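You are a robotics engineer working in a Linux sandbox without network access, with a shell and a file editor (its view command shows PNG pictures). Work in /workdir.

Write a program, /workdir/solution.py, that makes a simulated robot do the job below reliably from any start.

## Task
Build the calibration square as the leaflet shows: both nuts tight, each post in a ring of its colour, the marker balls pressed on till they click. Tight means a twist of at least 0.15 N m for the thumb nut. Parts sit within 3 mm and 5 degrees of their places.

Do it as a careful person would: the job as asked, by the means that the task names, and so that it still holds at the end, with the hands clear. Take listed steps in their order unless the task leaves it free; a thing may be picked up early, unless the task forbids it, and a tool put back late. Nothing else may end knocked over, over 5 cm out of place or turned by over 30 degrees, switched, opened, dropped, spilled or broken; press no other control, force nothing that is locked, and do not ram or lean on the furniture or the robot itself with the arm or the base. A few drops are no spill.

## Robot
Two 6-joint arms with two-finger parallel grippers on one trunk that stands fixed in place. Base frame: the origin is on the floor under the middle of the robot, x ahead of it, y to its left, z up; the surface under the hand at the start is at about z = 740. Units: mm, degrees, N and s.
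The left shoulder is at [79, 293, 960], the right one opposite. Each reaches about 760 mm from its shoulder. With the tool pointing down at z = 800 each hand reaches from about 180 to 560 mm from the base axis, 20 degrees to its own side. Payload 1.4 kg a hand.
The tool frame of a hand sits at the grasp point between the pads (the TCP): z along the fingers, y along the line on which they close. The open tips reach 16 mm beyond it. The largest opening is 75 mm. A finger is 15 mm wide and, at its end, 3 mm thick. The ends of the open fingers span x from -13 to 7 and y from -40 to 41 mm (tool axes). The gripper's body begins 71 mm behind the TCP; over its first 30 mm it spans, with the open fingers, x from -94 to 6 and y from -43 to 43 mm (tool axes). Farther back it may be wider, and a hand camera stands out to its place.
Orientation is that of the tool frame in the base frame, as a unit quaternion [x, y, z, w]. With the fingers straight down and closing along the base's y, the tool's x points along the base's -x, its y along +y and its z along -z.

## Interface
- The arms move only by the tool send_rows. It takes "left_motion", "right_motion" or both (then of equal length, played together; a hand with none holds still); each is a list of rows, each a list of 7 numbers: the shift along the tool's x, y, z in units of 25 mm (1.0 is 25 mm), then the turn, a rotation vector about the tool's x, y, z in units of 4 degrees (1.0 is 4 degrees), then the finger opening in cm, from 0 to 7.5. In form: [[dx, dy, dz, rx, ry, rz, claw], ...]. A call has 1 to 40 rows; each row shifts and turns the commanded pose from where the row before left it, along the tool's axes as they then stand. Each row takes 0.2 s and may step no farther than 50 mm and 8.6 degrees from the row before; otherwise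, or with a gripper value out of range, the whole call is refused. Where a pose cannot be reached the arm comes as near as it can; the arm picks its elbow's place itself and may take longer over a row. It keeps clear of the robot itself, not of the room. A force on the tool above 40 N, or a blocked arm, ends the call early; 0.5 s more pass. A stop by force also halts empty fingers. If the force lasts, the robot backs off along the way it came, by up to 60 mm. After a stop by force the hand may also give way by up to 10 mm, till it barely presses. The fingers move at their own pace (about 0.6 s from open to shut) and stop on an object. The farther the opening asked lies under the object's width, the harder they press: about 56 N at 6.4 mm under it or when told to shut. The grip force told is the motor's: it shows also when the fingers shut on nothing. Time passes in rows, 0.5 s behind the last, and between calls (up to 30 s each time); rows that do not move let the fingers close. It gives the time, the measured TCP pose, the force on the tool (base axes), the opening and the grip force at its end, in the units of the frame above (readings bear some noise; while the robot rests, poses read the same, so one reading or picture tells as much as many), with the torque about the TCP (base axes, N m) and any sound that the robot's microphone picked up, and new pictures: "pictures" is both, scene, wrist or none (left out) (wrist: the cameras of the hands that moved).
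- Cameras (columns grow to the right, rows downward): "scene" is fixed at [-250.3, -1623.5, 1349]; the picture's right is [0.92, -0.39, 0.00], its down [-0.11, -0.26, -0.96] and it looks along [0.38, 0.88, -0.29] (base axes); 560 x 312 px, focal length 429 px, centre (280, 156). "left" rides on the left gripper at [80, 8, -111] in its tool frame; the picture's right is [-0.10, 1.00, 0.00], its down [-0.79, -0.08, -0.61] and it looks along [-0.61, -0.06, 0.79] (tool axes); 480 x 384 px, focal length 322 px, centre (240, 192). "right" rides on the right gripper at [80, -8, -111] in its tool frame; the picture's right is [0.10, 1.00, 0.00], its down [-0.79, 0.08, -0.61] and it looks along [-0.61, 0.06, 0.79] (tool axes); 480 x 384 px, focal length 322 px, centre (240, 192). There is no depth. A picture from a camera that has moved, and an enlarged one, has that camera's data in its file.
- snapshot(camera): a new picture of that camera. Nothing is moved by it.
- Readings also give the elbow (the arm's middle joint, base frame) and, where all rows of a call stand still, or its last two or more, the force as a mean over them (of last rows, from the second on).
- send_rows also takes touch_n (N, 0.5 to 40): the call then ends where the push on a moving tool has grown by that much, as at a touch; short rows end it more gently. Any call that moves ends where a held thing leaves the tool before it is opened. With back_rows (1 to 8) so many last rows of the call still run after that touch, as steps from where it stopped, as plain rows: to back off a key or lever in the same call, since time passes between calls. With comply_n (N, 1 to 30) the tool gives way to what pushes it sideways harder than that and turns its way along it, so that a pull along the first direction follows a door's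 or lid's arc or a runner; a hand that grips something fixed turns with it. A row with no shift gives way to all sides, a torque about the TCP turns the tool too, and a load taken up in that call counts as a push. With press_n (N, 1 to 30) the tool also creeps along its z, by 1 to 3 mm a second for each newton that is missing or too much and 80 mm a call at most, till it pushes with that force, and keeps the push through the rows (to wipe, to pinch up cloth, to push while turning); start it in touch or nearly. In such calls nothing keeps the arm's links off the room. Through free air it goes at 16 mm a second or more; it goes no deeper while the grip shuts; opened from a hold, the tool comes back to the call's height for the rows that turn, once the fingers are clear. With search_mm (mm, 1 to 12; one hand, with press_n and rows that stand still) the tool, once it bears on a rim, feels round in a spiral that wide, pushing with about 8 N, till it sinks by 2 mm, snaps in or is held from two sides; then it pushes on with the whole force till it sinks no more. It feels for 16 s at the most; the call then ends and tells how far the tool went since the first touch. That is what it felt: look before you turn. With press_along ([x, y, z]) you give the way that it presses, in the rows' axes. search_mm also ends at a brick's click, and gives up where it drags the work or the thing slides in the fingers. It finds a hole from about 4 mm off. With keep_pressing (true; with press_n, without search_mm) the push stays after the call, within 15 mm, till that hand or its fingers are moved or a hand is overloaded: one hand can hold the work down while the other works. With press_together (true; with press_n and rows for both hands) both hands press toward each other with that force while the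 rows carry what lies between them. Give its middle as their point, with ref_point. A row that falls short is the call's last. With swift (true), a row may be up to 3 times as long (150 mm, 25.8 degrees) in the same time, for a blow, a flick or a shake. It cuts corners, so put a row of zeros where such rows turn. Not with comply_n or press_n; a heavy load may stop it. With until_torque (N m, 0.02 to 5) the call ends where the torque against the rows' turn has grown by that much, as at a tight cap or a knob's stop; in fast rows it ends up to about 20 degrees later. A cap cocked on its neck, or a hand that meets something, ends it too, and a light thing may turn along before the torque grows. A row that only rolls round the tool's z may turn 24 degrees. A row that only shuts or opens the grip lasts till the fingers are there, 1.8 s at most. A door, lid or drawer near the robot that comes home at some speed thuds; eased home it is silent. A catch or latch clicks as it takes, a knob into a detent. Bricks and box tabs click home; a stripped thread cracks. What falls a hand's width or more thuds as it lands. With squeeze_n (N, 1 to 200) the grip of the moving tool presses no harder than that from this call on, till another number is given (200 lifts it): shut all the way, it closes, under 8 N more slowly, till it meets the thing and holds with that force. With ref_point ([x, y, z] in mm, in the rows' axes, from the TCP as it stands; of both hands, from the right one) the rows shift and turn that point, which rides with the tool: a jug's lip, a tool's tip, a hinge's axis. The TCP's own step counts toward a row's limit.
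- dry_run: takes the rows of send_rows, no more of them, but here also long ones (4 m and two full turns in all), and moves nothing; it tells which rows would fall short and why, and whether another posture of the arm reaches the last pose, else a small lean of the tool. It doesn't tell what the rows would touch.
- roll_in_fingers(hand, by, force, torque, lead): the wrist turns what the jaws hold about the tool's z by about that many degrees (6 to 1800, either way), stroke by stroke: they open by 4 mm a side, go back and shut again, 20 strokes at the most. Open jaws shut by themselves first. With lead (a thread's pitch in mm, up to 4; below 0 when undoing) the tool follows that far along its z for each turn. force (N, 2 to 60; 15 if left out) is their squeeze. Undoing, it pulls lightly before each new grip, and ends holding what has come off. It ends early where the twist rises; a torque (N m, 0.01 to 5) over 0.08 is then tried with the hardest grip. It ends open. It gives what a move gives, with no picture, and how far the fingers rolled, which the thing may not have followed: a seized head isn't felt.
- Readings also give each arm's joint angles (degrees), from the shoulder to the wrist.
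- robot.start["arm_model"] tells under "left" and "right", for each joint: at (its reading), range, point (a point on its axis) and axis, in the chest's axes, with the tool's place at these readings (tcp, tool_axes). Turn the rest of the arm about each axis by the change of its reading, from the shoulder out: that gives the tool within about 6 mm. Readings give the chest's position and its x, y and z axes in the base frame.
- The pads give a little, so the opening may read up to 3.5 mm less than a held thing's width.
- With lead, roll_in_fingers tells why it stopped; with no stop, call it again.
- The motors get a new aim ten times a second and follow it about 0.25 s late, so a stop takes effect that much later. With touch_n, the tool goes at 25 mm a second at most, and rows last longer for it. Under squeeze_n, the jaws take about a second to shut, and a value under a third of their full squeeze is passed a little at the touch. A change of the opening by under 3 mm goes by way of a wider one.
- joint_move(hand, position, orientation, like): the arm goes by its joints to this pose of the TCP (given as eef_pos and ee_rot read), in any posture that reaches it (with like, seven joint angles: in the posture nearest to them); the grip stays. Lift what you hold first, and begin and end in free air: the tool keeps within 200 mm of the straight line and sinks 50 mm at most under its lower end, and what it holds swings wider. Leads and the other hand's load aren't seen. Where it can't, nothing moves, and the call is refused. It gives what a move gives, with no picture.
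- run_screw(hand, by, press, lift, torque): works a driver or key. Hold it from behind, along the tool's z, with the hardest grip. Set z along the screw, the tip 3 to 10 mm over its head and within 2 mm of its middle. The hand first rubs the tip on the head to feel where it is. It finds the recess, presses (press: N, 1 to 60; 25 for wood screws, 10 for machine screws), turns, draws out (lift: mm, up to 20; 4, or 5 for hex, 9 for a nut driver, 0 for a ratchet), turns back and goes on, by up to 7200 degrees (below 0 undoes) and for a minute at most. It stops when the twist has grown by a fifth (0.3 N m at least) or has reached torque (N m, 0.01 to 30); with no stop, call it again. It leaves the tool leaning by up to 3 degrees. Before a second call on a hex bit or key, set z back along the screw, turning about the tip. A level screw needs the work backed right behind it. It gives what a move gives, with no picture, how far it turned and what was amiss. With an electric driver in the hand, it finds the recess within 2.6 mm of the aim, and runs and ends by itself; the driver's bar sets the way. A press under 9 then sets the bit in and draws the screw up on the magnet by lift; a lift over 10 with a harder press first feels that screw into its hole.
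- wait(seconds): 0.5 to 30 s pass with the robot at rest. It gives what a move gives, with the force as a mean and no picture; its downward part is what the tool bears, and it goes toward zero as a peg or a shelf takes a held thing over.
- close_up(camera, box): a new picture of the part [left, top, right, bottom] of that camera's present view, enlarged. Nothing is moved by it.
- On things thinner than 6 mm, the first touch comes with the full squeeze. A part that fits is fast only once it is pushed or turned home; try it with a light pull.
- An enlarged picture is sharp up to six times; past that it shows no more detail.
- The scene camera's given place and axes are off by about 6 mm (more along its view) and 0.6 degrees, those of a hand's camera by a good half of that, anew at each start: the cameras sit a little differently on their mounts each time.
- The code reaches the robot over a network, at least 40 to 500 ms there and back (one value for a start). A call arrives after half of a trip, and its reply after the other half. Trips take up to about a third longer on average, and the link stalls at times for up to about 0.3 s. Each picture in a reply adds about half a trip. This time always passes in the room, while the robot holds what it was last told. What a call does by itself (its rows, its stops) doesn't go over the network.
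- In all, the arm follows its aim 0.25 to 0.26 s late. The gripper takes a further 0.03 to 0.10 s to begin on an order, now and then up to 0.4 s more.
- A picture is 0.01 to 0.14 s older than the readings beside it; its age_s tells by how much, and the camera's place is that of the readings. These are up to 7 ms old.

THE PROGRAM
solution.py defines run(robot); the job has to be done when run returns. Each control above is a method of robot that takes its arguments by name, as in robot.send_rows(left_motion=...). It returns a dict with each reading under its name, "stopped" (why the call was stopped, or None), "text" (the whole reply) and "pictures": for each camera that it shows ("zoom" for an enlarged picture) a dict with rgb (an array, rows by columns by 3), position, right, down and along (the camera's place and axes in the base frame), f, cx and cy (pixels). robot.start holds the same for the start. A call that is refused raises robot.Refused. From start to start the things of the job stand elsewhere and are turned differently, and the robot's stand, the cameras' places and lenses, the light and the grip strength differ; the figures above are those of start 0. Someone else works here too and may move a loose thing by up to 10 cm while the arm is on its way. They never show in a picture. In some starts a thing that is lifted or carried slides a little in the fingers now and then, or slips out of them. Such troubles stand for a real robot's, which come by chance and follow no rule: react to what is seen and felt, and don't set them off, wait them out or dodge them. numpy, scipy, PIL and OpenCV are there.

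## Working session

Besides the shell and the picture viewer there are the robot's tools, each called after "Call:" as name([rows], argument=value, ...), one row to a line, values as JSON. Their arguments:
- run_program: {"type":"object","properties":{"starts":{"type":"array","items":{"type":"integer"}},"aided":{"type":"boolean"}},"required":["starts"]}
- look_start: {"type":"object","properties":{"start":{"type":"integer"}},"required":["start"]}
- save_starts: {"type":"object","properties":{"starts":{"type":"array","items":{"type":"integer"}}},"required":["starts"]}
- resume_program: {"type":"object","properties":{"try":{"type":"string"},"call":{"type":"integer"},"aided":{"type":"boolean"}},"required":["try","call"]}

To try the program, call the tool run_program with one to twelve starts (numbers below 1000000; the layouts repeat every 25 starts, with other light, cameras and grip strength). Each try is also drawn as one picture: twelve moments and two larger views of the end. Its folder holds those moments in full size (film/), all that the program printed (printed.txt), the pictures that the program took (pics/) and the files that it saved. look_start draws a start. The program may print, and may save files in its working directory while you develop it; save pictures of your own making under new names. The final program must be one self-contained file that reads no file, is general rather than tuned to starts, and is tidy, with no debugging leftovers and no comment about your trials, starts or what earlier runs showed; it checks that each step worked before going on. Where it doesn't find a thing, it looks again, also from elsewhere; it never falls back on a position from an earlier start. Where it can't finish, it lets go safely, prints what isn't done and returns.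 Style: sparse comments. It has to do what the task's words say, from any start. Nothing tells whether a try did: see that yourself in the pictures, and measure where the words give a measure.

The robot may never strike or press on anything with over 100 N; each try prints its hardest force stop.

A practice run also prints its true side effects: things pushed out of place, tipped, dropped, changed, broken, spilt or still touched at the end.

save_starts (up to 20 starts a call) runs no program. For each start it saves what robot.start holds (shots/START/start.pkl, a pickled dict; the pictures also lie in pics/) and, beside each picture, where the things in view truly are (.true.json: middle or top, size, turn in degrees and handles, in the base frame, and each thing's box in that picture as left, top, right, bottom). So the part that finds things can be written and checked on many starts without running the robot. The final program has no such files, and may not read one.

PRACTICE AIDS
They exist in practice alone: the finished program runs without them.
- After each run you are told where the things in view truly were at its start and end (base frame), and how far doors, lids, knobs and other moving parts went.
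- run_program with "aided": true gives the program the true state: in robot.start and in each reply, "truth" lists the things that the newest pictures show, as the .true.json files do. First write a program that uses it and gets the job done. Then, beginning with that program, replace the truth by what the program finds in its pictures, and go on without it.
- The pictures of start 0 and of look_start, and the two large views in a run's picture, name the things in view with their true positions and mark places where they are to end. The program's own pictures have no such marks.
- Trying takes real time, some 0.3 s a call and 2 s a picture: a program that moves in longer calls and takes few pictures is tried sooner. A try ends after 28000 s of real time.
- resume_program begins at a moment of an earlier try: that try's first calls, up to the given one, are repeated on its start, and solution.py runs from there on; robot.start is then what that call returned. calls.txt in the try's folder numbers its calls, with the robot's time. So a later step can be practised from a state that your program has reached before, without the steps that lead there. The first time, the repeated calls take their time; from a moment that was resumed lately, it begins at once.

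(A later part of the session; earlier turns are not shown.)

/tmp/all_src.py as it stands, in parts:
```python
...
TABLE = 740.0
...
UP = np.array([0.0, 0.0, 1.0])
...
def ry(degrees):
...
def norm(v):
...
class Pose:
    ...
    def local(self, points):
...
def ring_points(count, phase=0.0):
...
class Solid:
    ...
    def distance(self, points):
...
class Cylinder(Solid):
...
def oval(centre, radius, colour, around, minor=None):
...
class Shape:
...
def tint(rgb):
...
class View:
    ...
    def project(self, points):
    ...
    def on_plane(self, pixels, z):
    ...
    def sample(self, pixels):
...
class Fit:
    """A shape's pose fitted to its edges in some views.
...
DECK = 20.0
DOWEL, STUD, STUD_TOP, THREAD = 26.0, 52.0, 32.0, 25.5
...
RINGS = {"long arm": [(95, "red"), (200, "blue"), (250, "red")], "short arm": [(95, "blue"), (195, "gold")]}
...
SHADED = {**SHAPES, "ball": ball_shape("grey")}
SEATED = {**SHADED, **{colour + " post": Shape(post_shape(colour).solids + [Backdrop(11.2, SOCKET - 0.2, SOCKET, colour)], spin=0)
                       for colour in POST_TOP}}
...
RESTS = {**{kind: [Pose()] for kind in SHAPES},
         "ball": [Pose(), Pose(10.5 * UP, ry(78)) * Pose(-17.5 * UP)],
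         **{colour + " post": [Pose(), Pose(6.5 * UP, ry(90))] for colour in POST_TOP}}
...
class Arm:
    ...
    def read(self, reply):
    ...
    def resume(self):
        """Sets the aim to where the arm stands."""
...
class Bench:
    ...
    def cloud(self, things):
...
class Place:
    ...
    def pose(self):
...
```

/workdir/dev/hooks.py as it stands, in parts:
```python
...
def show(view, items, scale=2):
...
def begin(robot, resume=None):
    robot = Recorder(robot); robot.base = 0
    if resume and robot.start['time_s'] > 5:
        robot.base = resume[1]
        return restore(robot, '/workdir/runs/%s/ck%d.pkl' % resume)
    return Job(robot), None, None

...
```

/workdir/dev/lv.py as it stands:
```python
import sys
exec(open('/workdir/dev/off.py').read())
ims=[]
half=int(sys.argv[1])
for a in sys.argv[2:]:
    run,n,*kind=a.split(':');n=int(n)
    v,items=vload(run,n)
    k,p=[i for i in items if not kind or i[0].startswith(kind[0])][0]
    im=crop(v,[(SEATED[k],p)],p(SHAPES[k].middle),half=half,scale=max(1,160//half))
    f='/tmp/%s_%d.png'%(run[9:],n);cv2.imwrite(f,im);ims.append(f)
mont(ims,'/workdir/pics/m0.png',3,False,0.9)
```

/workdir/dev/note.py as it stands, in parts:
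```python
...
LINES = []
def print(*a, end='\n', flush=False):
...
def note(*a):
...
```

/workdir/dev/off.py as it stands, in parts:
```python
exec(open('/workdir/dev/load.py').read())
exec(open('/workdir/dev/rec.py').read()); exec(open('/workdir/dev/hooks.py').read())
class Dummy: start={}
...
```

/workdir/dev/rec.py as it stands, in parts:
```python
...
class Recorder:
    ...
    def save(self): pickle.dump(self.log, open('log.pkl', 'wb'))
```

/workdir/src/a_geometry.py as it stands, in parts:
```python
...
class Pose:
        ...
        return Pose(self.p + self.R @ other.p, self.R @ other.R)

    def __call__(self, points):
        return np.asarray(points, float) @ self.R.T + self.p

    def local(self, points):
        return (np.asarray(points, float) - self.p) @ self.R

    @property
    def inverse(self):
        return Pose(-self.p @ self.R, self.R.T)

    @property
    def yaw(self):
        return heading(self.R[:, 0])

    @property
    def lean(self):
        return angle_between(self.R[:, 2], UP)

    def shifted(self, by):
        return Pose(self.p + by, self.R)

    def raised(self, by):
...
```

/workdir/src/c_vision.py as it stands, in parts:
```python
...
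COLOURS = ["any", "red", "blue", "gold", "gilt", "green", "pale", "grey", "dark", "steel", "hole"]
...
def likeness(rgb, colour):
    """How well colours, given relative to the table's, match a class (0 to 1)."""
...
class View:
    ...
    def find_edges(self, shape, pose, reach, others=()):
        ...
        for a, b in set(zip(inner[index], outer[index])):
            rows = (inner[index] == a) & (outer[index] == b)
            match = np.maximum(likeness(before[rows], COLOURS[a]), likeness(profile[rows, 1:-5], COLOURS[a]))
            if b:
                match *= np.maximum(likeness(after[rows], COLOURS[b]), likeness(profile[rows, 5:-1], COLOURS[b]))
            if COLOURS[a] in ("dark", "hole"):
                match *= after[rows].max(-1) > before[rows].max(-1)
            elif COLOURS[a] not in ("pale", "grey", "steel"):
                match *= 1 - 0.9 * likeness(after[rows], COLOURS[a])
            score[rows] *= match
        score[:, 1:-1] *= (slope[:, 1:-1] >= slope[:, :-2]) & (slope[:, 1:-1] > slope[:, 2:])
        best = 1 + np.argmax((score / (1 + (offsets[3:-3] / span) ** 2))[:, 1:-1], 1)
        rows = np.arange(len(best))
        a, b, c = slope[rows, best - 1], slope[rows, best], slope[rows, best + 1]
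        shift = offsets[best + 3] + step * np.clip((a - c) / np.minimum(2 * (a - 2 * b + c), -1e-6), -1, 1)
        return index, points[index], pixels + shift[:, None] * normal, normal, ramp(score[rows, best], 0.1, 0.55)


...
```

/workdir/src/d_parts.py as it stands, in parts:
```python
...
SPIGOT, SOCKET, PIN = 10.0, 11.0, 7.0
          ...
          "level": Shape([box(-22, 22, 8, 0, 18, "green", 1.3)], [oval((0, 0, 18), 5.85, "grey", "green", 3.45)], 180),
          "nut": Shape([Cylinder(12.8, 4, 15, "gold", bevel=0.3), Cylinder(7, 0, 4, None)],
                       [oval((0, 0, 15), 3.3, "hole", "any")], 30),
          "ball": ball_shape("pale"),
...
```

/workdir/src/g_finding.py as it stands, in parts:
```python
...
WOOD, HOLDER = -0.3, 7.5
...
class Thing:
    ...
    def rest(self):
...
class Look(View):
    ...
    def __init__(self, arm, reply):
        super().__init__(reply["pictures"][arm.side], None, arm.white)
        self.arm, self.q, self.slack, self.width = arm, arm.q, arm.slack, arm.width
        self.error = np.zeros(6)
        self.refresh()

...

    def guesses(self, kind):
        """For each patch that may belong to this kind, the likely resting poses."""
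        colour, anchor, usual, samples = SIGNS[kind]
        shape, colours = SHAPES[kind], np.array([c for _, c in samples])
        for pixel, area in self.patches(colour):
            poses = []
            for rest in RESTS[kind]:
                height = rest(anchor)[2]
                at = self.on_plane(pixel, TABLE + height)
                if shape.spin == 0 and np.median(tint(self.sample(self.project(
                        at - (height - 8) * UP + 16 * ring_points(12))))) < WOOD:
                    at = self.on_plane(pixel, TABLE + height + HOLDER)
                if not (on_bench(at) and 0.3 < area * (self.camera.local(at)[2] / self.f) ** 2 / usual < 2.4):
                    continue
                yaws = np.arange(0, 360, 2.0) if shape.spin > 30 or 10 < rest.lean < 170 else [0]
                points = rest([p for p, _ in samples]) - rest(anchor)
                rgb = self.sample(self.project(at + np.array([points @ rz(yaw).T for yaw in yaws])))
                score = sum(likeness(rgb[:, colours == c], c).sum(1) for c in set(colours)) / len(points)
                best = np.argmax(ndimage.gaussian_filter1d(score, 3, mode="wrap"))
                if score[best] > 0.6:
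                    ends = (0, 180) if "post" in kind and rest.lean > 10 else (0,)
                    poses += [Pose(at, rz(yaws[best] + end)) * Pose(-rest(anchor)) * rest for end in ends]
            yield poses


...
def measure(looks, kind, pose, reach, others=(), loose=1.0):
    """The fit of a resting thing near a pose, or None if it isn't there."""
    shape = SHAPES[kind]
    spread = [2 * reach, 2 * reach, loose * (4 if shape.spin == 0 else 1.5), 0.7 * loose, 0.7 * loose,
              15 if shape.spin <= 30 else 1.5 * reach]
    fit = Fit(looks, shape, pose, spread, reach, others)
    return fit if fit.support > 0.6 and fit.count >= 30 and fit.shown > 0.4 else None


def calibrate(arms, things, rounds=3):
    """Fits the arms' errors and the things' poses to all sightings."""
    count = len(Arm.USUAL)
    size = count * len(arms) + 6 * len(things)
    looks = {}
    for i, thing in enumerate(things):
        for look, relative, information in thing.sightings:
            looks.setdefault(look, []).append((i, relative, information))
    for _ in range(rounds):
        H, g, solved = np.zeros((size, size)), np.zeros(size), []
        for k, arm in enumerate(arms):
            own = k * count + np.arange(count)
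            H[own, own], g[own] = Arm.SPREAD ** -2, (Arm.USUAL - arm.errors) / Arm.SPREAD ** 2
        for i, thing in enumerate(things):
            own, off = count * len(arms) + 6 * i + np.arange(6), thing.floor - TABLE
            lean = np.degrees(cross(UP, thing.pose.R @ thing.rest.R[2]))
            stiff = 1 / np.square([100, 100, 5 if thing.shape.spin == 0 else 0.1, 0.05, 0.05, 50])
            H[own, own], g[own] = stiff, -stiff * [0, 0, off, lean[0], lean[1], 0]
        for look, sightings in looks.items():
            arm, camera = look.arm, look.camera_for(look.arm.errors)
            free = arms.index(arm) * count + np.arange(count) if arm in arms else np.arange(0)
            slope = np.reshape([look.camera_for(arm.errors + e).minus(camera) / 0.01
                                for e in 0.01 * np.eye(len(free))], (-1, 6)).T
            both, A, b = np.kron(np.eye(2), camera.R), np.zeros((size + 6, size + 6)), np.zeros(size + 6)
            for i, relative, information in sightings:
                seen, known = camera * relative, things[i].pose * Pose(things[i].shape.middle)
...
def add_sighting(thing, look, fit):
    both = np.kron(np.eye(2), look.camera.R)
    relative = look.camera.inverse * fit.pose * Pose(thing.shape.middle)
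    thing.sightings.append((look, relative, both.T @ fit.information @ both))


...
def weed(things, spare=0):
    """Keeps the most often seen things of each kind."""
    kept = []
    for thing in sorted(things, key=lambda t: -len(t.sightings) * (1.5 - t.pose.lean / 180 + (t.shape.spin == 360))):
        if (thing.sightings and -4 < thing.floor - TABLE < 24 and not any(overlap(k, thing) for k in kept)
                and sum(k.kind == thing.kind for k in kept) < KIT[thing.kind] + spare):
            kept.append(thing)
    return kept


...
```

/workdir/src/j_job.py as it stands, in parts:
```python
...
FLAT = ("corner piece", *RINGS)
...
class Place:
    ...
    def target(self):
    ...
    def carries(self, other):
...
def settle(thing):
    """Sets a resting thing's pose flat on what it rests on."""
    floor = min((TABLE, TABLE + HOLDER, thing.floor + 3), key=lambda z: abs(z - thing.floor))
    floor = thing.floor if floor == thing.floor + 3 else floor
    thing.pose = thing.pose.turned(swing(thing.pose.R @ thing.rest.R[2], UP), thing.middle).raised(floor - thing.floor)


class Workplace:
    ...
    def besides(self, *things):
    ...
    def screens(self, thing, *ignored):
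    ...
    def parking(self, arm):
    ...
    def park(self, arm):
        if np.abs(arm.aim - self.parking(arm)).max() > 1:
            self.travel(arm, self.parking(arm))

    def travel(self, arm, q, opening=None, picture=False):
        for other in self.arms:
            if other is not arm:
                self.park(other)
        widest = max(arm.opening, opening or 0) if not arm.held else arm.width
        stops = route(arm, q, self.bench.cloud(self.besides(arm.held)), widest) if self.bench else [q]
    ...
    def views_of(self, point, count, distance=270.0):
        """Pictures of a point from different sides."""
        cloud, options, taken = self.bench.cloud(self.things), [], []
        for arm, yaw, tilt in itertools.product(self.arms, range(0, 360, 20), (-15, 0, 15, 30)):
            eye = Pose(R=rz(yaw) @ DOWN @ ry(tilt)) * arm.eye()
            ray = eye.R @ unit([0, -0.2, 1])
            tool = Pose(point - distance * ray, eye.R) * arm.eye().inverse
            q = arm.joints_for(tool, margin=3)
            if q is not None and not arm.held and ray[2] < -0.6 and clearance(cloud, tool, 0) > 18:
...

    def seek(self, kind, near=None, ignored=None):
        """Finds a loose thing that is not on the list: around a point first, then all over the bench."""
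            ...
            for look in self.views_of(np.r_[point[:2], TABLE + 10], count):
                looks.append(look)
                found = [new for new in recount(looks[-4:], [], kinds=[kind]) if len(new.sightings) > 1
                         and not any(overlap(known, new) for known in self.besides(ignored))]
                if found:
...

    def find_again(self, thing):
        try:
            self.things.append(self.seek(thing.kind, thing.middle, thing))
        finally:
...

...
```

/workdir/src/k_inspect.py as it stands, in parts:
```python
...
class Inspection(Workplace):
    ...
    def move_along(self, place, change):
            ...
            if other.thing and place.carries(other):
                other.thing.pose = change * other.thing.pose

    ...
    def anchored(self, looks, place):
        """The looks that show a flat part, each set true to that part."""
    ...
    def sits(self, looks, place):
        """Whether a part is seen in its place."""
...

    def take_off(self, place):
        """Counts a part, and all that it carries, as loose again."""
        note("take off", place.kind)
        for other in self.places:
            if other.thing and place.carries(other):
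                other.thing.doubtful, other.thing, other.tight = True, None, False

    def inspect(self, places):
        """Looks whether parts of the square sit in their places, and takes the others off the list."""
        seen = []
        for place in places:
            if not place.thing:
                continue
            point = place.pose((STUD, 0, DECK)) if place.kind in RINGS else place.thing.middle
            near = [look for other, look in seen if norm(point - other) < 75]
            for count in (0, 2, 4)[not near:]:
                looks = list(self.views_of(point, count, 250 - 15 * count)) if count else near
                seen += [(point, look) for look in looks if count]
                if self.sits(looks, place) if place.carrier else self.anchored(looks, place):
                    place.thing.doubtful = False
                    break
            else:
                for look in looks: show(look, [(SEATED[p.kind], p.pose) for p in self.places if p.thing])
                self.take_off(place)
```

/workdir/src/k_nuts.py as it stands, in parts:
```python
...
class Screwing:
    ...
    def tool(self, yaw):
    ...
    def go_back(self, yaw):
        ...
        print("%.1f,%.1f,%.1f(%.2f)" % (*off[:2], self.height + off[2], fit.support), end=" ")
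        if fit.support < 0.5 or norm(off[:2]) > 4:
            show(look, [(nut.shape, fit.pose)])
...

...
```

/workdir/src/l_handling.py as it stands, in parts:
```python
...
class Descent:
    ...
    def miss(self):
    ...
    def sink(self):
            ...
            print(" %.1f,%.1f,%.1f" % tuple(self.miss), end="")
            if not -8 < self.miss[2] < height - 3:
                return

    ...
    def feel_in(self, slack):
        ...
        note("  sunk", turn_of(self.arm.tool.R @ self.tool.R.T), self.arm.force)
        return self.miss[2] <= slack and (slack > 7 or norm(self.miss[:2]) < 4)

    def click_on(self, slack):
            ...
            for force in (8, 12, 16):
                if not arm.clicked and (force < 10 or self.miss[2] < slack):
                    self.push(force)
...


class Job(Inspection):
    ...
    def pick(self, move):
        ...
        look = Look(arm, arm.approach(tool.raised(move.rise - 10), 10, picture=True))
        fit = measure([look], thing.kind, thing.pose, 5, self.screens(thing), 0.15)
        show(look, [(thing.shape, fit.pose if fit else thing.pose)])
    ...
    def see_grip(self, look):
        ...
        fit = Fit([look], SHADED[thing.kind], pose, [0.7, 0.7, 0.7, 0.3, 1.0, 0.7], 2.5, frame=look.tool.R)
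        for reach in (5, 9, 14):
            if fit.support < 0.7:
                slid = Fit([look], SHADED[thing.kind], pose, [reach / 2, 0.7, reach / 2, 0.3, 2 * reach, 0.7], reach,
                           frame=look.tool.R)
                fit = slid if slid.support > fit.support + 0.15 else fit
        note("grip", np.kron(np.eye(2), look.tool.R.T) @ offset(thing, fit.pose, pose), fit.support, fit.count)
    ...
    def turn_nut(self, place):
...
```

```bash
cd /workdir/dev; export OMP_NUM_THREADS=1; echo "del print" >> load.py; rm -f log.txt; python nt.py 2>&1 | tail -32
```

```text
start0 15 766 0.81/63 0.76/44 0.78/45 0.91/53 0.91/53 [0.1 0.1 0. ]
start0 16 740 0.71/55 0.76/44 0.83/48 0.90/52 0.91/53 [ 0.  -0.1  0.1]
start0 17 787 0.81/39 0.68/19 0.75/21 0.82/23 0.93/26 [-0.1  0.   0.1]
start0 18 765 0.77/60 0.83/48 0.88/51 0.91/53 0.91/53 [-0.  -0.4  0. ]
start2 16 740 0.00/0 0.00/0 0.00/0 0.00/0 0.00/0 [0. 0. 0.]
start2 17 740 0.74/58 0.83/48 0.90/52 0.93/54 1.00/58 [0.  0.  0.1]
start2 18 787 0.77/37 0.57/16 0.71/20 0.96/27 1.00/28 [-0.1  0.   0.1]
start2 19 766 0.78/61 0.78/45 0.79/46 0.98/57 0.93/54 [-0.1 -0.2  0.1]
start2 20 740 0.67/52 0.64/37 0.66/38 0.57/33 0.79/46 [-0.3  0.1 -0.2]
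start2 21 751 0.62/31 0.37/11 0.37/11 0.77/23 0.77/23 [-0.4  0.2  0.5]
start2 22 740 0.79/62 0.59/34 0.64/37 0.78/45 0.81/47 [-0.3  0.2  0. ]
start2 23 740 0.85/66 0.83/48 0.88/51 0.93/54 0.93/54 [-0.1  0.1  0.2]
start2 24 786 0.74/37 0.70/21 0.83/25 0.87/26 1.00/30 [ 0.2 -0.1  0. ]
start2 25 766 0.65/51 0.55/32 0.62/36 0.90/52 0.83/48 [ 0.1 -0.2  0. ]
start2 26 765 0.46/36 0.60/35 0.60/35 0.91/53 0.83/48 [ 0.1 -0.1  0.1]
start3 10 740 0.73/57 0.83/48 0.84/49 0.91/53 0.93/54 [0.2 0.1 0.1]
start3 11 795 0.76/35 0.92/24 0.96/25 0.92/24 1.00/26 [-0.1 -0.1  0.1]
start3 12 765 0.78/61 0.71/41 0.79/46 0.93/54 0.83/48 [-0.1 -0.2  0. ]
start3 13 740 0.73/57 0.74/43 0.72/42 0.95/55 0.91/53 [0.  0.1 0.1]
start3 14 784 0.79/42 0.85/28 0.80/28 0.34/15 0.33/11 [0.3 0.4 0.1]
start3 15 740 0.62/48 0.55/32 0.67/39 0.57/33 0.55/32 [ 0.2 -0.   0. ]
start3 16 740 0.67/52 0.72/42 0.78/45 0.88/51 0.97/56 [0.  0.  0.1]
start3 17 787 0.90/45 0.87/26 0.83/25 0.96/27 1.00/30 [0.1 0.  0.1]
start3 18 765 0.54/42 0.47/27 0.78/45 0.59/34 0.86/50 [ 0.3 -0.2  0.1]
start4 19 740 0.67/52 0.59/34 0.88/51 0.53/31 0.91/53 [ 0.4 -0.   0.1]
start4 20 787 0.81/42 0.72/23 0.94/30 0.87/27 0.97/31 [ 0.  -0.3  0.1]
start4 21 766 0.86/67 0.78/45 0.83/48 0.95/55 0.93/54 [0.1 0.1 0.2]
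start4 22 740 0.73/57 0.76/44 0.81/47 0.84/49 0.91/53 [ 0.  -0.   0.1]
start4 23 788 0.88/44 0.83/25 0.83/25 1.00/30 0.97/29 [-0.  -0.1  0.1]
start4 24 766 0.87/68 0.84/49 0.84/49 0.93/54 0.91/53 [ 0.  -0.   0.1]
start4 25 764 0.51/40 0.59/34 0.62/36 0.91/53 0.90/52 [ 0.  -0.2  0. ]
start4 26 763 0.47/37 0.60/35 0.66/38 0.91/53 0.86/50 [ 0.1 -0.2  0.1]
```

```bash
cd /workdir; python - <<'E'
def edit(p,*pairs):
    s=open(p).read()
    for a,b in pairs:
        assert a in s,(p,a)
        s=s.replace(a,b)
    open(p,'w').write(s)
edit('src/d_parts.py',('''Shape([Cylinder(12.8, 4, 15, "gold", bevel=0.3), Cylinder(7, 0, 4, None)],
                       [oval((0, 0, 15), 3.3, "hole", "any")], 30),''','''Shape([Cylinder(12.65, 4, 15, "gilt", bevel=0.3), Cylinder(7, 0, 4, None)], spin=30),'''))
edit('src/c_vision.py',("likeness(after[rows], COLOURS[a])\n","likeness(after[rows], COLOURS[a].replace(\"gilt\", \"gold\"))\n"))
edit('src/a_geometry.py',("    def shifted(self, by):","    @property\n    def trued(self):\n        return Pose(self.p, Rotation.from_matrix(self.R).as_matrix())\n\n    def shifted(self, by):"))
edit('src/k_inspect.py',("other.thing.pose = change * other.thing.pose","other.thing.pose = (change * other.thing.pose).trued"))
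edit('src/j_job.py',('''        if np.abs(arm.aim - self.parking(arm)).max() > 1:
            self.travel(arm, self.parking(arm))

    def travel(self, arm, q, opening=None, picture=False):
        for other in self.arms:
            if other is not arm:
                self.park(other)
''','''        if np.abs(arm.aim - self.parking(arm)).max() > 3:
            self.go(arm, self.parking(arm))

    def travel(self, arm, q, opening=None, picture=False):
        self.park(self.arms[arm is self.arms[0]])
        return self.go(arm, q, opening, picture)

    def go(self, arm, q, opening=None, picture=False):
'''))
edit('src/l_handling.py',("(force < 10 or self.miss[2] < slack):","-2.5 < self.miss[2] < (PIN + 2 if force < 10 else slack):"))
edit('dev/hooks.py',("'/workdir/runs/%s/ck%d.pkl' % resume)","'/workdir/runs/%s/ck%d.pkl' % (resume[0], resume[-1]))"))
E
cat > dev/edit.py <<'E'
def edit(p,*pairs):
    p='/workdir/'+p; s=open(p).read()
    for a,b in pairs:
        assert a in s,(p,a)
        s=s.replace(a,b)
    open(p,'w').write(s)
def between(p,start,end,new):
    p='/workdir/'+p; s=open(p).read(); a=s.index(start); b=s.index(end,a) if end else len(s)
    open(p,'w').write(s[:a]+new+s[b:])
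E
cat > dev/t_b.py <<'E'

def run(robot):
    job, move, place = begin(robot, ('033_start3', 128, 118))
    try:
        arm = move.arm; arm.read(robot.start); arm.held = None; arm.opening = arm.width; arm.resume()
        place.thing = move.thing; place.thing.pose = place.target.raised(-5.3)
        job.turn_nut(place)
    except Exception: print(traceback.format_exc()[-400:])
    finally: job.robot.save(); builtins.print(''.join(LINES)[-1800:])
E
cd dev; OMP_NUM_THREADS=1 python nt.py | grep "start3"; cd ..; python dev/build.py rec note hooks t_b
```

```text
start3 10 740 0.91/53 0.83/48 0.84/49 0.91/53 0.93/54 [-0. -0.  0.]
start3 11 795 1.00/26 0.92/24 0.96/25 0.92/24 1.00/26 [-0. -0.  0.]
start3 12 765 0.98/57 0.71/41 0.79/46 0.95/55 0.88/51 [ 0. -0.  0.]
start3 13 740 0.90/52 0.74/43 0.72/42 0.93/54 0.90/52 [0. 0. 0.]
start3 14 784 0.97/32 0.85/28 0.80/28 0.85/28 0.89/31 [-0. -0.  0.]
start3 15 740 0.66/38 0.55/32 0.67/39 0.57/33 0.67/39 [-0.  -0.2 -0. ]
start3 16 740 0.90/52 0.72/42 0.78/45 0.88/51 0.97/56 [-0. -0.  0.]
start3 17 787 1.00/30 0.87/26 0.83/25 0.96/27 1.00/30 [0.  0.  0.1]
start3 18 765 0.81/47 0.47/27 0.78/45 0.57/33 0.86/50 [-0.1  0.1  0. ]
2222 lines
```

Call:
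resume_program(try="033_start3", call=128)

```text
start 3: the program ran to its end; ended at 375 s after 26 calls; force stops 0; side effects: none; picture: runs/034_start3/film.png
truly, at the start (base frame, mm): corner piece middle [308.0, 61.0, 756.0], turned -170.0 degrees; long arm middle [436.0, 38.0, 750.0], turned -108.0 degrees; short arm middle [339.0, 224.0, 750.0], turned 4.0 degrees; spirit level middle [329.0, 278.0, 749.0], turned -14.0 degrees; spirit level middle [356.0, 363.0, 749.0], turned -163.0 degrees; tall gold post middle [526.0, -263.0, 786.0], turned -89.0 degrees; short red post middle [222.0, -136.0, 759.0], turned -112.0 degrees; medium blue post middle [482.0, -309.0, 775.0], turned -89.0 degrees; short red post middle [635.0, -344.0, 759.0], turned 61.0 degrees; medium blue post middle [525.0, -218.0, 775.0], turned -89.0 degrees; tall gold post middle [527.0, -308.0, 786.0], turned -89.0 degrees; thumb nut middle [220.0, 346.0, 747.0], turned -167.0 degrees; thumb nut middle [533.0, 159.0, 747.0], turned 14.0 degrees; marker ball middle [545.0, -104.0, 754.0], turned -56.0 degrees; marker ball middle [600.0, -253.0, 754.0], turned 138.0 degrees; marker ball middle [496.0, -143.0, 754.0], turned 41.0 degrees
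truly, at the end (base frame, mm): corner piece middle [247.0, -27.0, 756.0], turned -180.0 degrees; long arm middle [275.0, -143.0, 750.0], turned -90.0 degrees; short arm middle [394.0, -4.0, 750.0], turned 7.0 degrees; spirit level middle [329.0, 278.0, 749.0], turned -14.0 degrees; spirit level middle [356.0, 363.0, 749.0], turned -163.0 degrees; tall gold post middle [526.0, -263.0, 786.0], turned -89.0 degrees; short red post middle [222.0, -136.0, 759.0], turned -112.0 degrees; medium blue post middle [482.0, -309.0, 775.0], turned -89.0 degrees; short red post middle [635.0, -344.0, 759.0], turned 61.0 degrees; medium blue post middle [525.0, -218.0, 775.0], turned -89.0 degrees; tall gold post middle [527.0, -308.0, 786.0], turned -89.0 degrees; thumb nut middle [327.0, 17.0, 747.0], turned -106.0 degrees; thumb nut middle [275.0, -51.0, 773.0], turned -82.0 degrees; marker ball middle [545.0, -104.0, 754.0], turned -56.0 degrees; marker ball middle [600.0, -253.0, 754.0], turned 138.0 degrees; marker ball middle [409.0, -393.0, 754.0], turned -43.0 degrees
 flat corner piece [0.8 -2.1 0.0 -0.0 0.0 -0.0] 0.91 107
 flat corner piece [0.0 2.1 -0.0 0.0 -0.0 0.1] 0.89 125
 flat short arm [0.1 0.7 0.4 -0.0 -0.0 0.1] 0.88 460
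 flat short arm [0.0 0.4 -0.1 0.0 0.0 -0.2] 0.89 385
 skew [1.1 0.7 0.2] [0.6 0.3]
 nut [1.5 1.0 0.0] 0.84
0.0,0.0,-0.4(0.00) [v1]~~~~~~~~~~~~^^^^^^^
  File "solution.py", line 2036, in turn_nut
    screwing.run_down() if high else screwing.tighten()
                                     ~~~~~~~~~~~~~~~~^^
  File "solution.py", line 1791, in tighten
    self.go_back(self.yaws[-1])
    ~~~~~~~~~~~~^^^^^^^^^^^^^^^
  File "solution.py", line 1771, in go_back
    raise Lost(nut)
<run_path>.Lost: the nut is not where it should be
```

```bash
cd /workdir/runs/033_start3; head -26 log.txt | cut -c1-170; python /workdir/dev/mont.py 3 0.45 v001.jpg v002.jpg v003.jpg v005.jpg v008.jpg v009.jpg
```

```text
 found 19
 site [270.0 0.0 740.0] -90.0 (np.float64(10.462565297147526), np.int64(1867))
[ck28 81s] MOVE corner piece left place [325.3 91.7 740.0] [270.0 0.0 740.0] 0.07 0.0
[v1] seen [0.2 0.1 -0.0 0.0 0.0 -0.2] 0.64 209
 closed 31.7 [1.2 -0.0 1.6] lifted [0.6 0.4 -6.2]
[ck33 125s] grip [0.2 0.3 -0.0 -0.0 0.6 -0.2] 0.59 159
[v2]   hover 0 [-0.2 1.0 -0.8]
 -0.1,0.6,1.5   sunk [-0.2 -0.2 -0.2] [-0.8 1.2 0.7]
 left at [-0.5 -1.3 -0.0 0.6 0.4 -0.5] 0.66 213
[v3][ck40 137s] MOVE long arm left place [477.0 172.3 740.0] [269.3 -1.1 740.0] 0.11 0.0
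[v4] seen [0.2 0.1 -0.1 -0.0 -0.0 -0.0] 0.84 396
 closed 31.9 [0.5 -0.3 1.7] lifted [-1.6 -0.9 -4.7]
[ck45 149s] grip [0.2 -0.0 0.6 -0.0 0.3 0.0] 0.84 266
 flat corner piece [1.0 0.1 -0.1 0.0 -0.0 0.2] 0.75 198
[v5]   hover 4 [0.8 -0.2 0.7]
 0.0,0.7,19.5 -0.2,1.0,11.7 -0.0,0.2,5.7 0.5,-0.0,1.0 0.3,-0.2,0.6   sunk [0.0 0.1 0.1] [-1.2 0.6 1.4]
 left at [0.0 -0.1 1.3 0.0 -0.2 -0.0] 0.88 390
[v6][ck61 180s] MOVE short arm left place [218.6 214.4 740.0] [270.3 -1.0 740.0] 0.06 0.0
[v7] seen [0.4 -0.3 0.0 -0.0 0.0 0.0] 0.93 483
 closed 32.1 [1.2 0.3 1.2] lifted [-0.5 -0.0 -0.8]
[ck66 193s] grip [0.2 -0.0 0.1 -0.0 0.3 0.3] 0.88 319
 flat corner piece [-0.2 0.4 0.1 -0.0 0.0 0.1] 0.57 128
[v8]   hover 1 [0.3 -0.3 1.4]
 -0.0,-0.1,21.1 -0.5,1.3,14.5 1.0,0.6,7.3 1.4,0.3,0.7 1.4,0.3,-0.3   sunk [-0.1 0.1 0.5] [-0.7 1.0 2.1]
 left at [0.1 0.5 0.6 0.1 0.1 0.4] 0.92 459
[v9][ck79 217s] MOVE nut left place [527.8 157.5 740.0] [269.5 -52.8 765.5] 0.06 0.0
```

View /workdir/pics/m0.png

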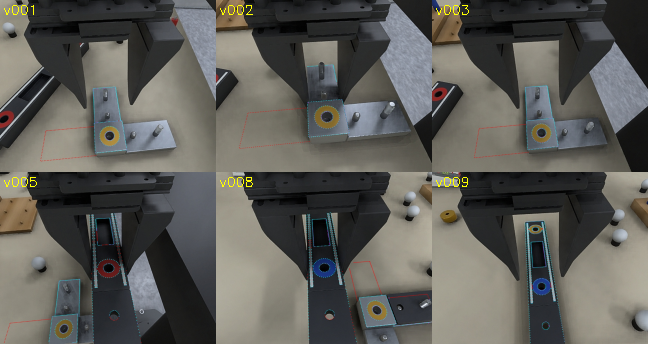

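```bash
cd /workdir/dev; export OMP_NUM_THREADS=1; python - <<'E'
from edit import *
edit('src/g_finding.py',
("    return fit if fit.support > 0.6 and fit.count","    needed = 0.74 if kind == \"corner piece\" else 0.6  # one of its plates alone also fits when it is turned\n    return fit if fit.support > needed and fit.count"),
("for look, relative, information in thing.sightings:","for look, relative, information, _ in thing.sightings:"),
("both.T @ fit.information @ both))","both.T @ fit.information @ both, fit.support))"),
('''"""Keeps the most often seen things of each kind."""''','''"""Keeps the best seen things of each kind."""'''),
("key=lambda t: -len(t.sightings) * (1.5 - t.pose.lean / 180 + (t.shape.spin == 360))):","key=lambda t: -t.evidence * (1.5 - t.pose.lean / 180 + (t.shape.spin == 360))):"),
('''    @property
    def floor(self):''','''    @property
    def evidence(self):
        return sum(support - 0.5 for *_, support in self.sightings)

    @property
    def floor(self):'''))
E
cat surv.py; (python surv.py 033_start3 > /tmp/s3.txt 2>&1; python surv.py 033_start0 > /tmp/s0.txt 2>&1 ) & (python surv.py 033_start2 > /tmp/s2.txt 2>&1;  python surv.py 033_start4 > /tmp/s4.txt 2>&1); wait; tail -n 25 /tmp/s3.txt; tail -n 3 /tmp/s[024].txt
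```

```text
from replay import *
from mont import mont
from det1 import report
def pic(f):
    p=json.load(open(f[:-3]+'json'));p['rgb']=cv2.imread(f)[...,::-1].copy();return p
def get(run):
    """looks of the survey of any run, from its pictures"""
    d=f'/workdir/runs/{run}/pics/';start=pickle.load(open('/workdir/shots/0/start.pkl','rb'))
    class R: pass
    R.start=start;arms={s:Arm(R,s) for s in('left','right')};looks=[]
    for s,a in arms.items(): a.white=table_colour(pic(d+f'000_{s}.png')['rgb']);a.width=0
    for f in sorted(glob.glob(d+'*.png'),key=lambda f:int(os.path.basename(f).split('_')[0]))[3:27]:
        side=f.split('_')[-1][:-4];arm=arms[side];p=pic(f);q0=arm.q
        cam=Pose(p['position'],Rotation.from_matrix(np.array([p['right'],p['down'],p['along']]).T).as_matrix())
        arm.q=inverse(arm.base,cam*arm.mount.inverse);arm.slack=np.sign(arm.q[0]-q0[0]) if abs(arm.q[0]-q0[0])>.3 else arm.slack
        looks.append(Look(arm,{'pictures':{side:p}}))
    return list(arms.values()),looks
def show(bench,things):
    im=np.dstack([np.clip(bench.room*3,0,255)]*3).astype(np.uint8);im[~bench.top]=(60,0,0)
    for p in bench.points: im[bench.cells(p)]=(0,min(255,int(p[2]-740)),255)
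    im[bench.covered(things,0)]=(0,200,0)
    return cv2.resize(im[::-1,::-1],None,fx=2,fy=2,interpolation=0)
if __name__=='__main__':
    for run in sys.argv[1:]:
        arms,looks=get(run);t0=time.time();balance(looks);things=find_things(arms,looks);t1=time.time();bench=Bench(looks,things)
        print(run,'%.0f %.1f'%(t1-t0,time.time()-t1),len(bench.points));report(int(run.split('start')[1]),things)
        cv2.imwrite(f'/tmp/b_{run}.png',show(bench,things))
        for t in things: t.sightings=[]
        pickle.dump(([a.errors for a in arms],[(t.kind,t.pose.p,t.pose.R) for t in things],bench.__dict__),open(f'/workdir/dev/cache_{run.split("start")[1]}.pkl','wb'))
033_start3 47 0.4 4758
 off [-5.05 -1.99  0.02] rms [0.7  0.26 0.59]
    corner piece 1 [(7,)]
    long arm 1 [(6,)]
    short arm 1 [(4,)]
    nut 2 [(6,), (3,)]
    level 2 [(5,), (5,)]
    red post 2 [(5,), (4,)]
    blue post 2 [(8,), (5,)]
    gold post 2 [(5,), (5,)]
    ball 6 [(9, 320, -104, 740), (8,), (8, 442, -128, 740), (7,), (6,), (5, 403, -395, 740)]
==> /tmp/s0.txt <==
    blue post 2 [(6, 522, -286, 748), (6,)]
    gold post 2 [(6,), (5,)]
    ball 6 [(10, 338, -133, 740), (7,), (6,), (6,), (5,), (4, 557, -511, 739)]

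==> /tmp/s2.txt <==
    blue post 2 [(8,), (5,)]
    gold post 2 [(4,), (3,)]
    ball 6 [(10, 351, -161, 740), (8, 480, -217, 740), (7, 458, -101, 740), (7,), (6,), (5,)]

==> /tmp/s4.txt <==
    blue post 2 [(7,), (5,)]
    gold post 2 [(7,), (6,)]
    ball 6 [(9,), (9, 404, -134, 740), (8,), (8,), (6, 432, -429, 741), (6,)]
```

```bash
cd /workdir/dev; export OMP_NUM_THREADS=1; python - <<'E'
from edit import *
edit('src/g_finding.py',
("        self.error = np.zeros(6)\n","        self.error, self.decks = np.zeros(6), []\n"),
('''    def guesses(self, kind):''','''    def spots(self, pixel, height, upright_round):
        """Where a point at some height over the bench, the holder or the square can be."""
        at, higher = self.on_plane(pixel, TABLE + height), self.on_plane(pixel, TABLE + height + DECK)
        around = self.sample(self.project(at - (height - 8) * UP + 16 * ring_points(12)))
        if upright_round and np.median(tint(around)) < WOOD:
            at = self.on_plane(pixel, TABLE + height + HOLDER)
        return [at] + [higher] * any(solid.distance(deck.pose.local(higher - (height + 5) * UP)) < 0
                                     for deck in self.decks for solid in deck.shape.solids)

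    def guesses(self, kind):'''),
('''            for rest in RESTS[kind]:
                height = rest(anchor)[2]
                at = self.on_plane(pixel, TABLE + height)
                if shape.spin == 0 and np.median(tint(self.sample(self.project(
                        at - (height - 8) * UP + 16 * ring_points(12))))) < WOOD:
                    at = self.on_plane(pixel, TABLE + height + HOLDER)
''','''            for rest, at in [(rest, at) for rest in RESTS[kind] for at in self.spots(pixel, rest(anchor)[2], shape.spin == 0)]:
'''),
("upright_round","may_be_held"),
('''    @property
    def middle(self):''','''    @property
    def perched(self):
        return self.floor > TABLE + 12

    @property
    def middle(self):'''),
('''            stiff = 1 / np.square([100, 100, 5 if thing.shape.spin == 0 else 0.1, 0.05, 0.05, 50])
''','''            stiff = 1 / np.square([100, 100, 30, 5, 5, 50] if thing.perched else
                                  [100, 100, 5 if thing.shape.spin == 0 else 0.1, 0.05, 0.05, 50])
'''))
edit('src/j_job.py',
('''    """Sets a resting thing's pose flat on what it rests on."""
''','''    """Sets a resting thing's pose flat on what it rests on."""
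    if thing.perched:
        return
'''),
("def seek(self, kind, near=None, ignored=None):","def seek(self, kind, near=None, ignored=()):"),
("for known in self.besides(ignored))]","for known in self.besides(*ignored))]"),
("                looks.append(look)\n                found","                look.decks = [thing for thing in self.besides(*ignored) if thing.kind in FLAT and kind not in FLAT]\n                looks.append(look)\n                found"),
("self.seek(thing.kind, thing.middle, thing))","self.seek(thing.kind, thing.middle, [thing]))"))
between('src/k_inspect.py','    def take_off(',None,'''    def take_off(self, place):
        """Counts a part, and all that it carries, as loose again."""
        note("take off", place.kind)
        for other in self.places:
            if other.thing and place.carries(other):
                other.thing.doubtful, other.thing, other.tight = True, None, False

    def find_square(self):
        """Seeks the square by one of its arms. False if it has none yet."""
        for place in self.places[1:3]:
            if place.thing:
                found = self.seek(place.kind, place.thing.middle, [other.thing for other in self.places])
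                self.move_along(self.places[0], found.pose * place.pose.inverse)
                return True
        return False

    def confirm(self, place, seen):
        """Looks for a part in its place: in the pictures seen so far, then in new ones."""
        for count in (0, 2, 4):
            point = place.pose((STUD, 0, DECK)) if place.kind in RINGS else place.thing.middle
            seen += [(point, look) for look in self.views_of(point, count, 250 - 15 * count)]
            looks = [look for other, look in seen if norm(point - other) < 75][-max(count, 2):]
            if looks and (self.sits(looks, place) if place.carrier else self.anchored(looks, place)):
                place.thing.doubtful = False
                return True
        for look in looks: show(look, [(SEATED[p.kind], p.pose) for p in self.places if p.thing])
        return False

    def inspect(self, places):
        """Looks whether parts of the square sit in their places, and takes the others off the list."""
        seen = []
        for place in places:
            if not place.thing or self.confirm(place, seen):
                continue
            base = place.base if place.carrier else place
            if self.anchored([look for _, look in seen[-4:]], base) or not self.find_square() or not self.confirm(place, []):
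                self.take_off(place)
''')
edit('src/j_job.py',("        cloud, options, taken = self.bench.cloud(self.things), [], []\n        for arm, yaw, tilt in itertools.product(self.arms, range(0, 360, 20), (-15, 0, 15, 30)):","        cloud, options, taken = self.bench.cloud(self.things), [], []\n        for arm, yaw, tilt in itertools.product(self.arms * (count > 0), range(0, 360, 20), (-15, 0, 15, 30)):"))
edit('src/l_handling.py',
("self.screens(thing), 0.15)","self.screens(thing), 2 if thing.perched else 0.15)"),
('''        for reach in (5, 9, 14):
            if fit.support < 0.7:
                slid = Fit([look], SHADED[thing.kind], pose, [reach / 2, 0.7, reach / 2, 0.3, 2 * reach, 0.7], reach,
                           frame=look.tool.R)
''','''        for reach, turn in itertools.product((5, 9, 14), (0, 7, -7, 15, -15, 25, -25)):
            if fit.support < 0.7:
                slid = Fit([look], SHADED[thing.kind], look.tool * Pose(10 * UP, ry(turn)) * Pose(-10 * UP) * arm.grip,
                           [reach / 2, 0.7, reach / 2, 0.3, 10, 0.7], reach, frame=look.tool.R)
'''),
('''        return self.miss[2] <= slack and (slack > 7 or norm(self.miss[:2]) < 4)''','''        return self.miss[2] <= slack and (slack > 7 or norm(self.miss[:2]) < 4 and self.miss[2] > -3.8)'''),
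("            if not -8 < self.miss[2] < height - 3:","            if not -4 < self.miss[2] < height - 3:"),
)
edit('src/k_nuts.py',("        if fit.support < 0.5 or norm(off[:2]) > 4:","        if fit.support < 0.45 or norm(off[:2]) > 4:"))
E
cd ..; python dev/build.py rec note hooks t_a; cp -r src bak/src_1530
```

```text
2255 lines
```

```bash
cd /workdir && ls && wc -l src/* solution.py && cat dev/t_a.py && ls runs | tail -5
```

```text
bak
dev
pics
runs
shots
solution.py
src
start0
   139 src/a_geometry.py
   156 src/b_shapes.py
   169 src/c_vision.py
    62 src/d_parts.py
    54 src/e_kinematics.py
   193 src/f_arm.py
   262 src/g_finding.py
    98 src/h_bench.py
   137 src/i_planning.py
   317 src/j_job.py
   140 src/k_inspect.py
    95 src/k_nuts.py
   333 src/l_handling.py
  2255 solution.py
  4410 total

def run(robot):
    job, move, place = begin(robot, RESUME)
    try:
        if not job.bench: job.survey()
        done = job.build(move and (move, place))
        checkpoint(job)
        note('RESULT', done, job.undone())
        for arm in job.arms: job.park(arm)
    except Exception: print(traceback.format_exc()); builtins.print(traceback.format_exc()[-500:])
    finally: job.robot.save(); summary()
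RESUME = None
033_start0
033_start2
033_start3
033_start4
034_start3
```

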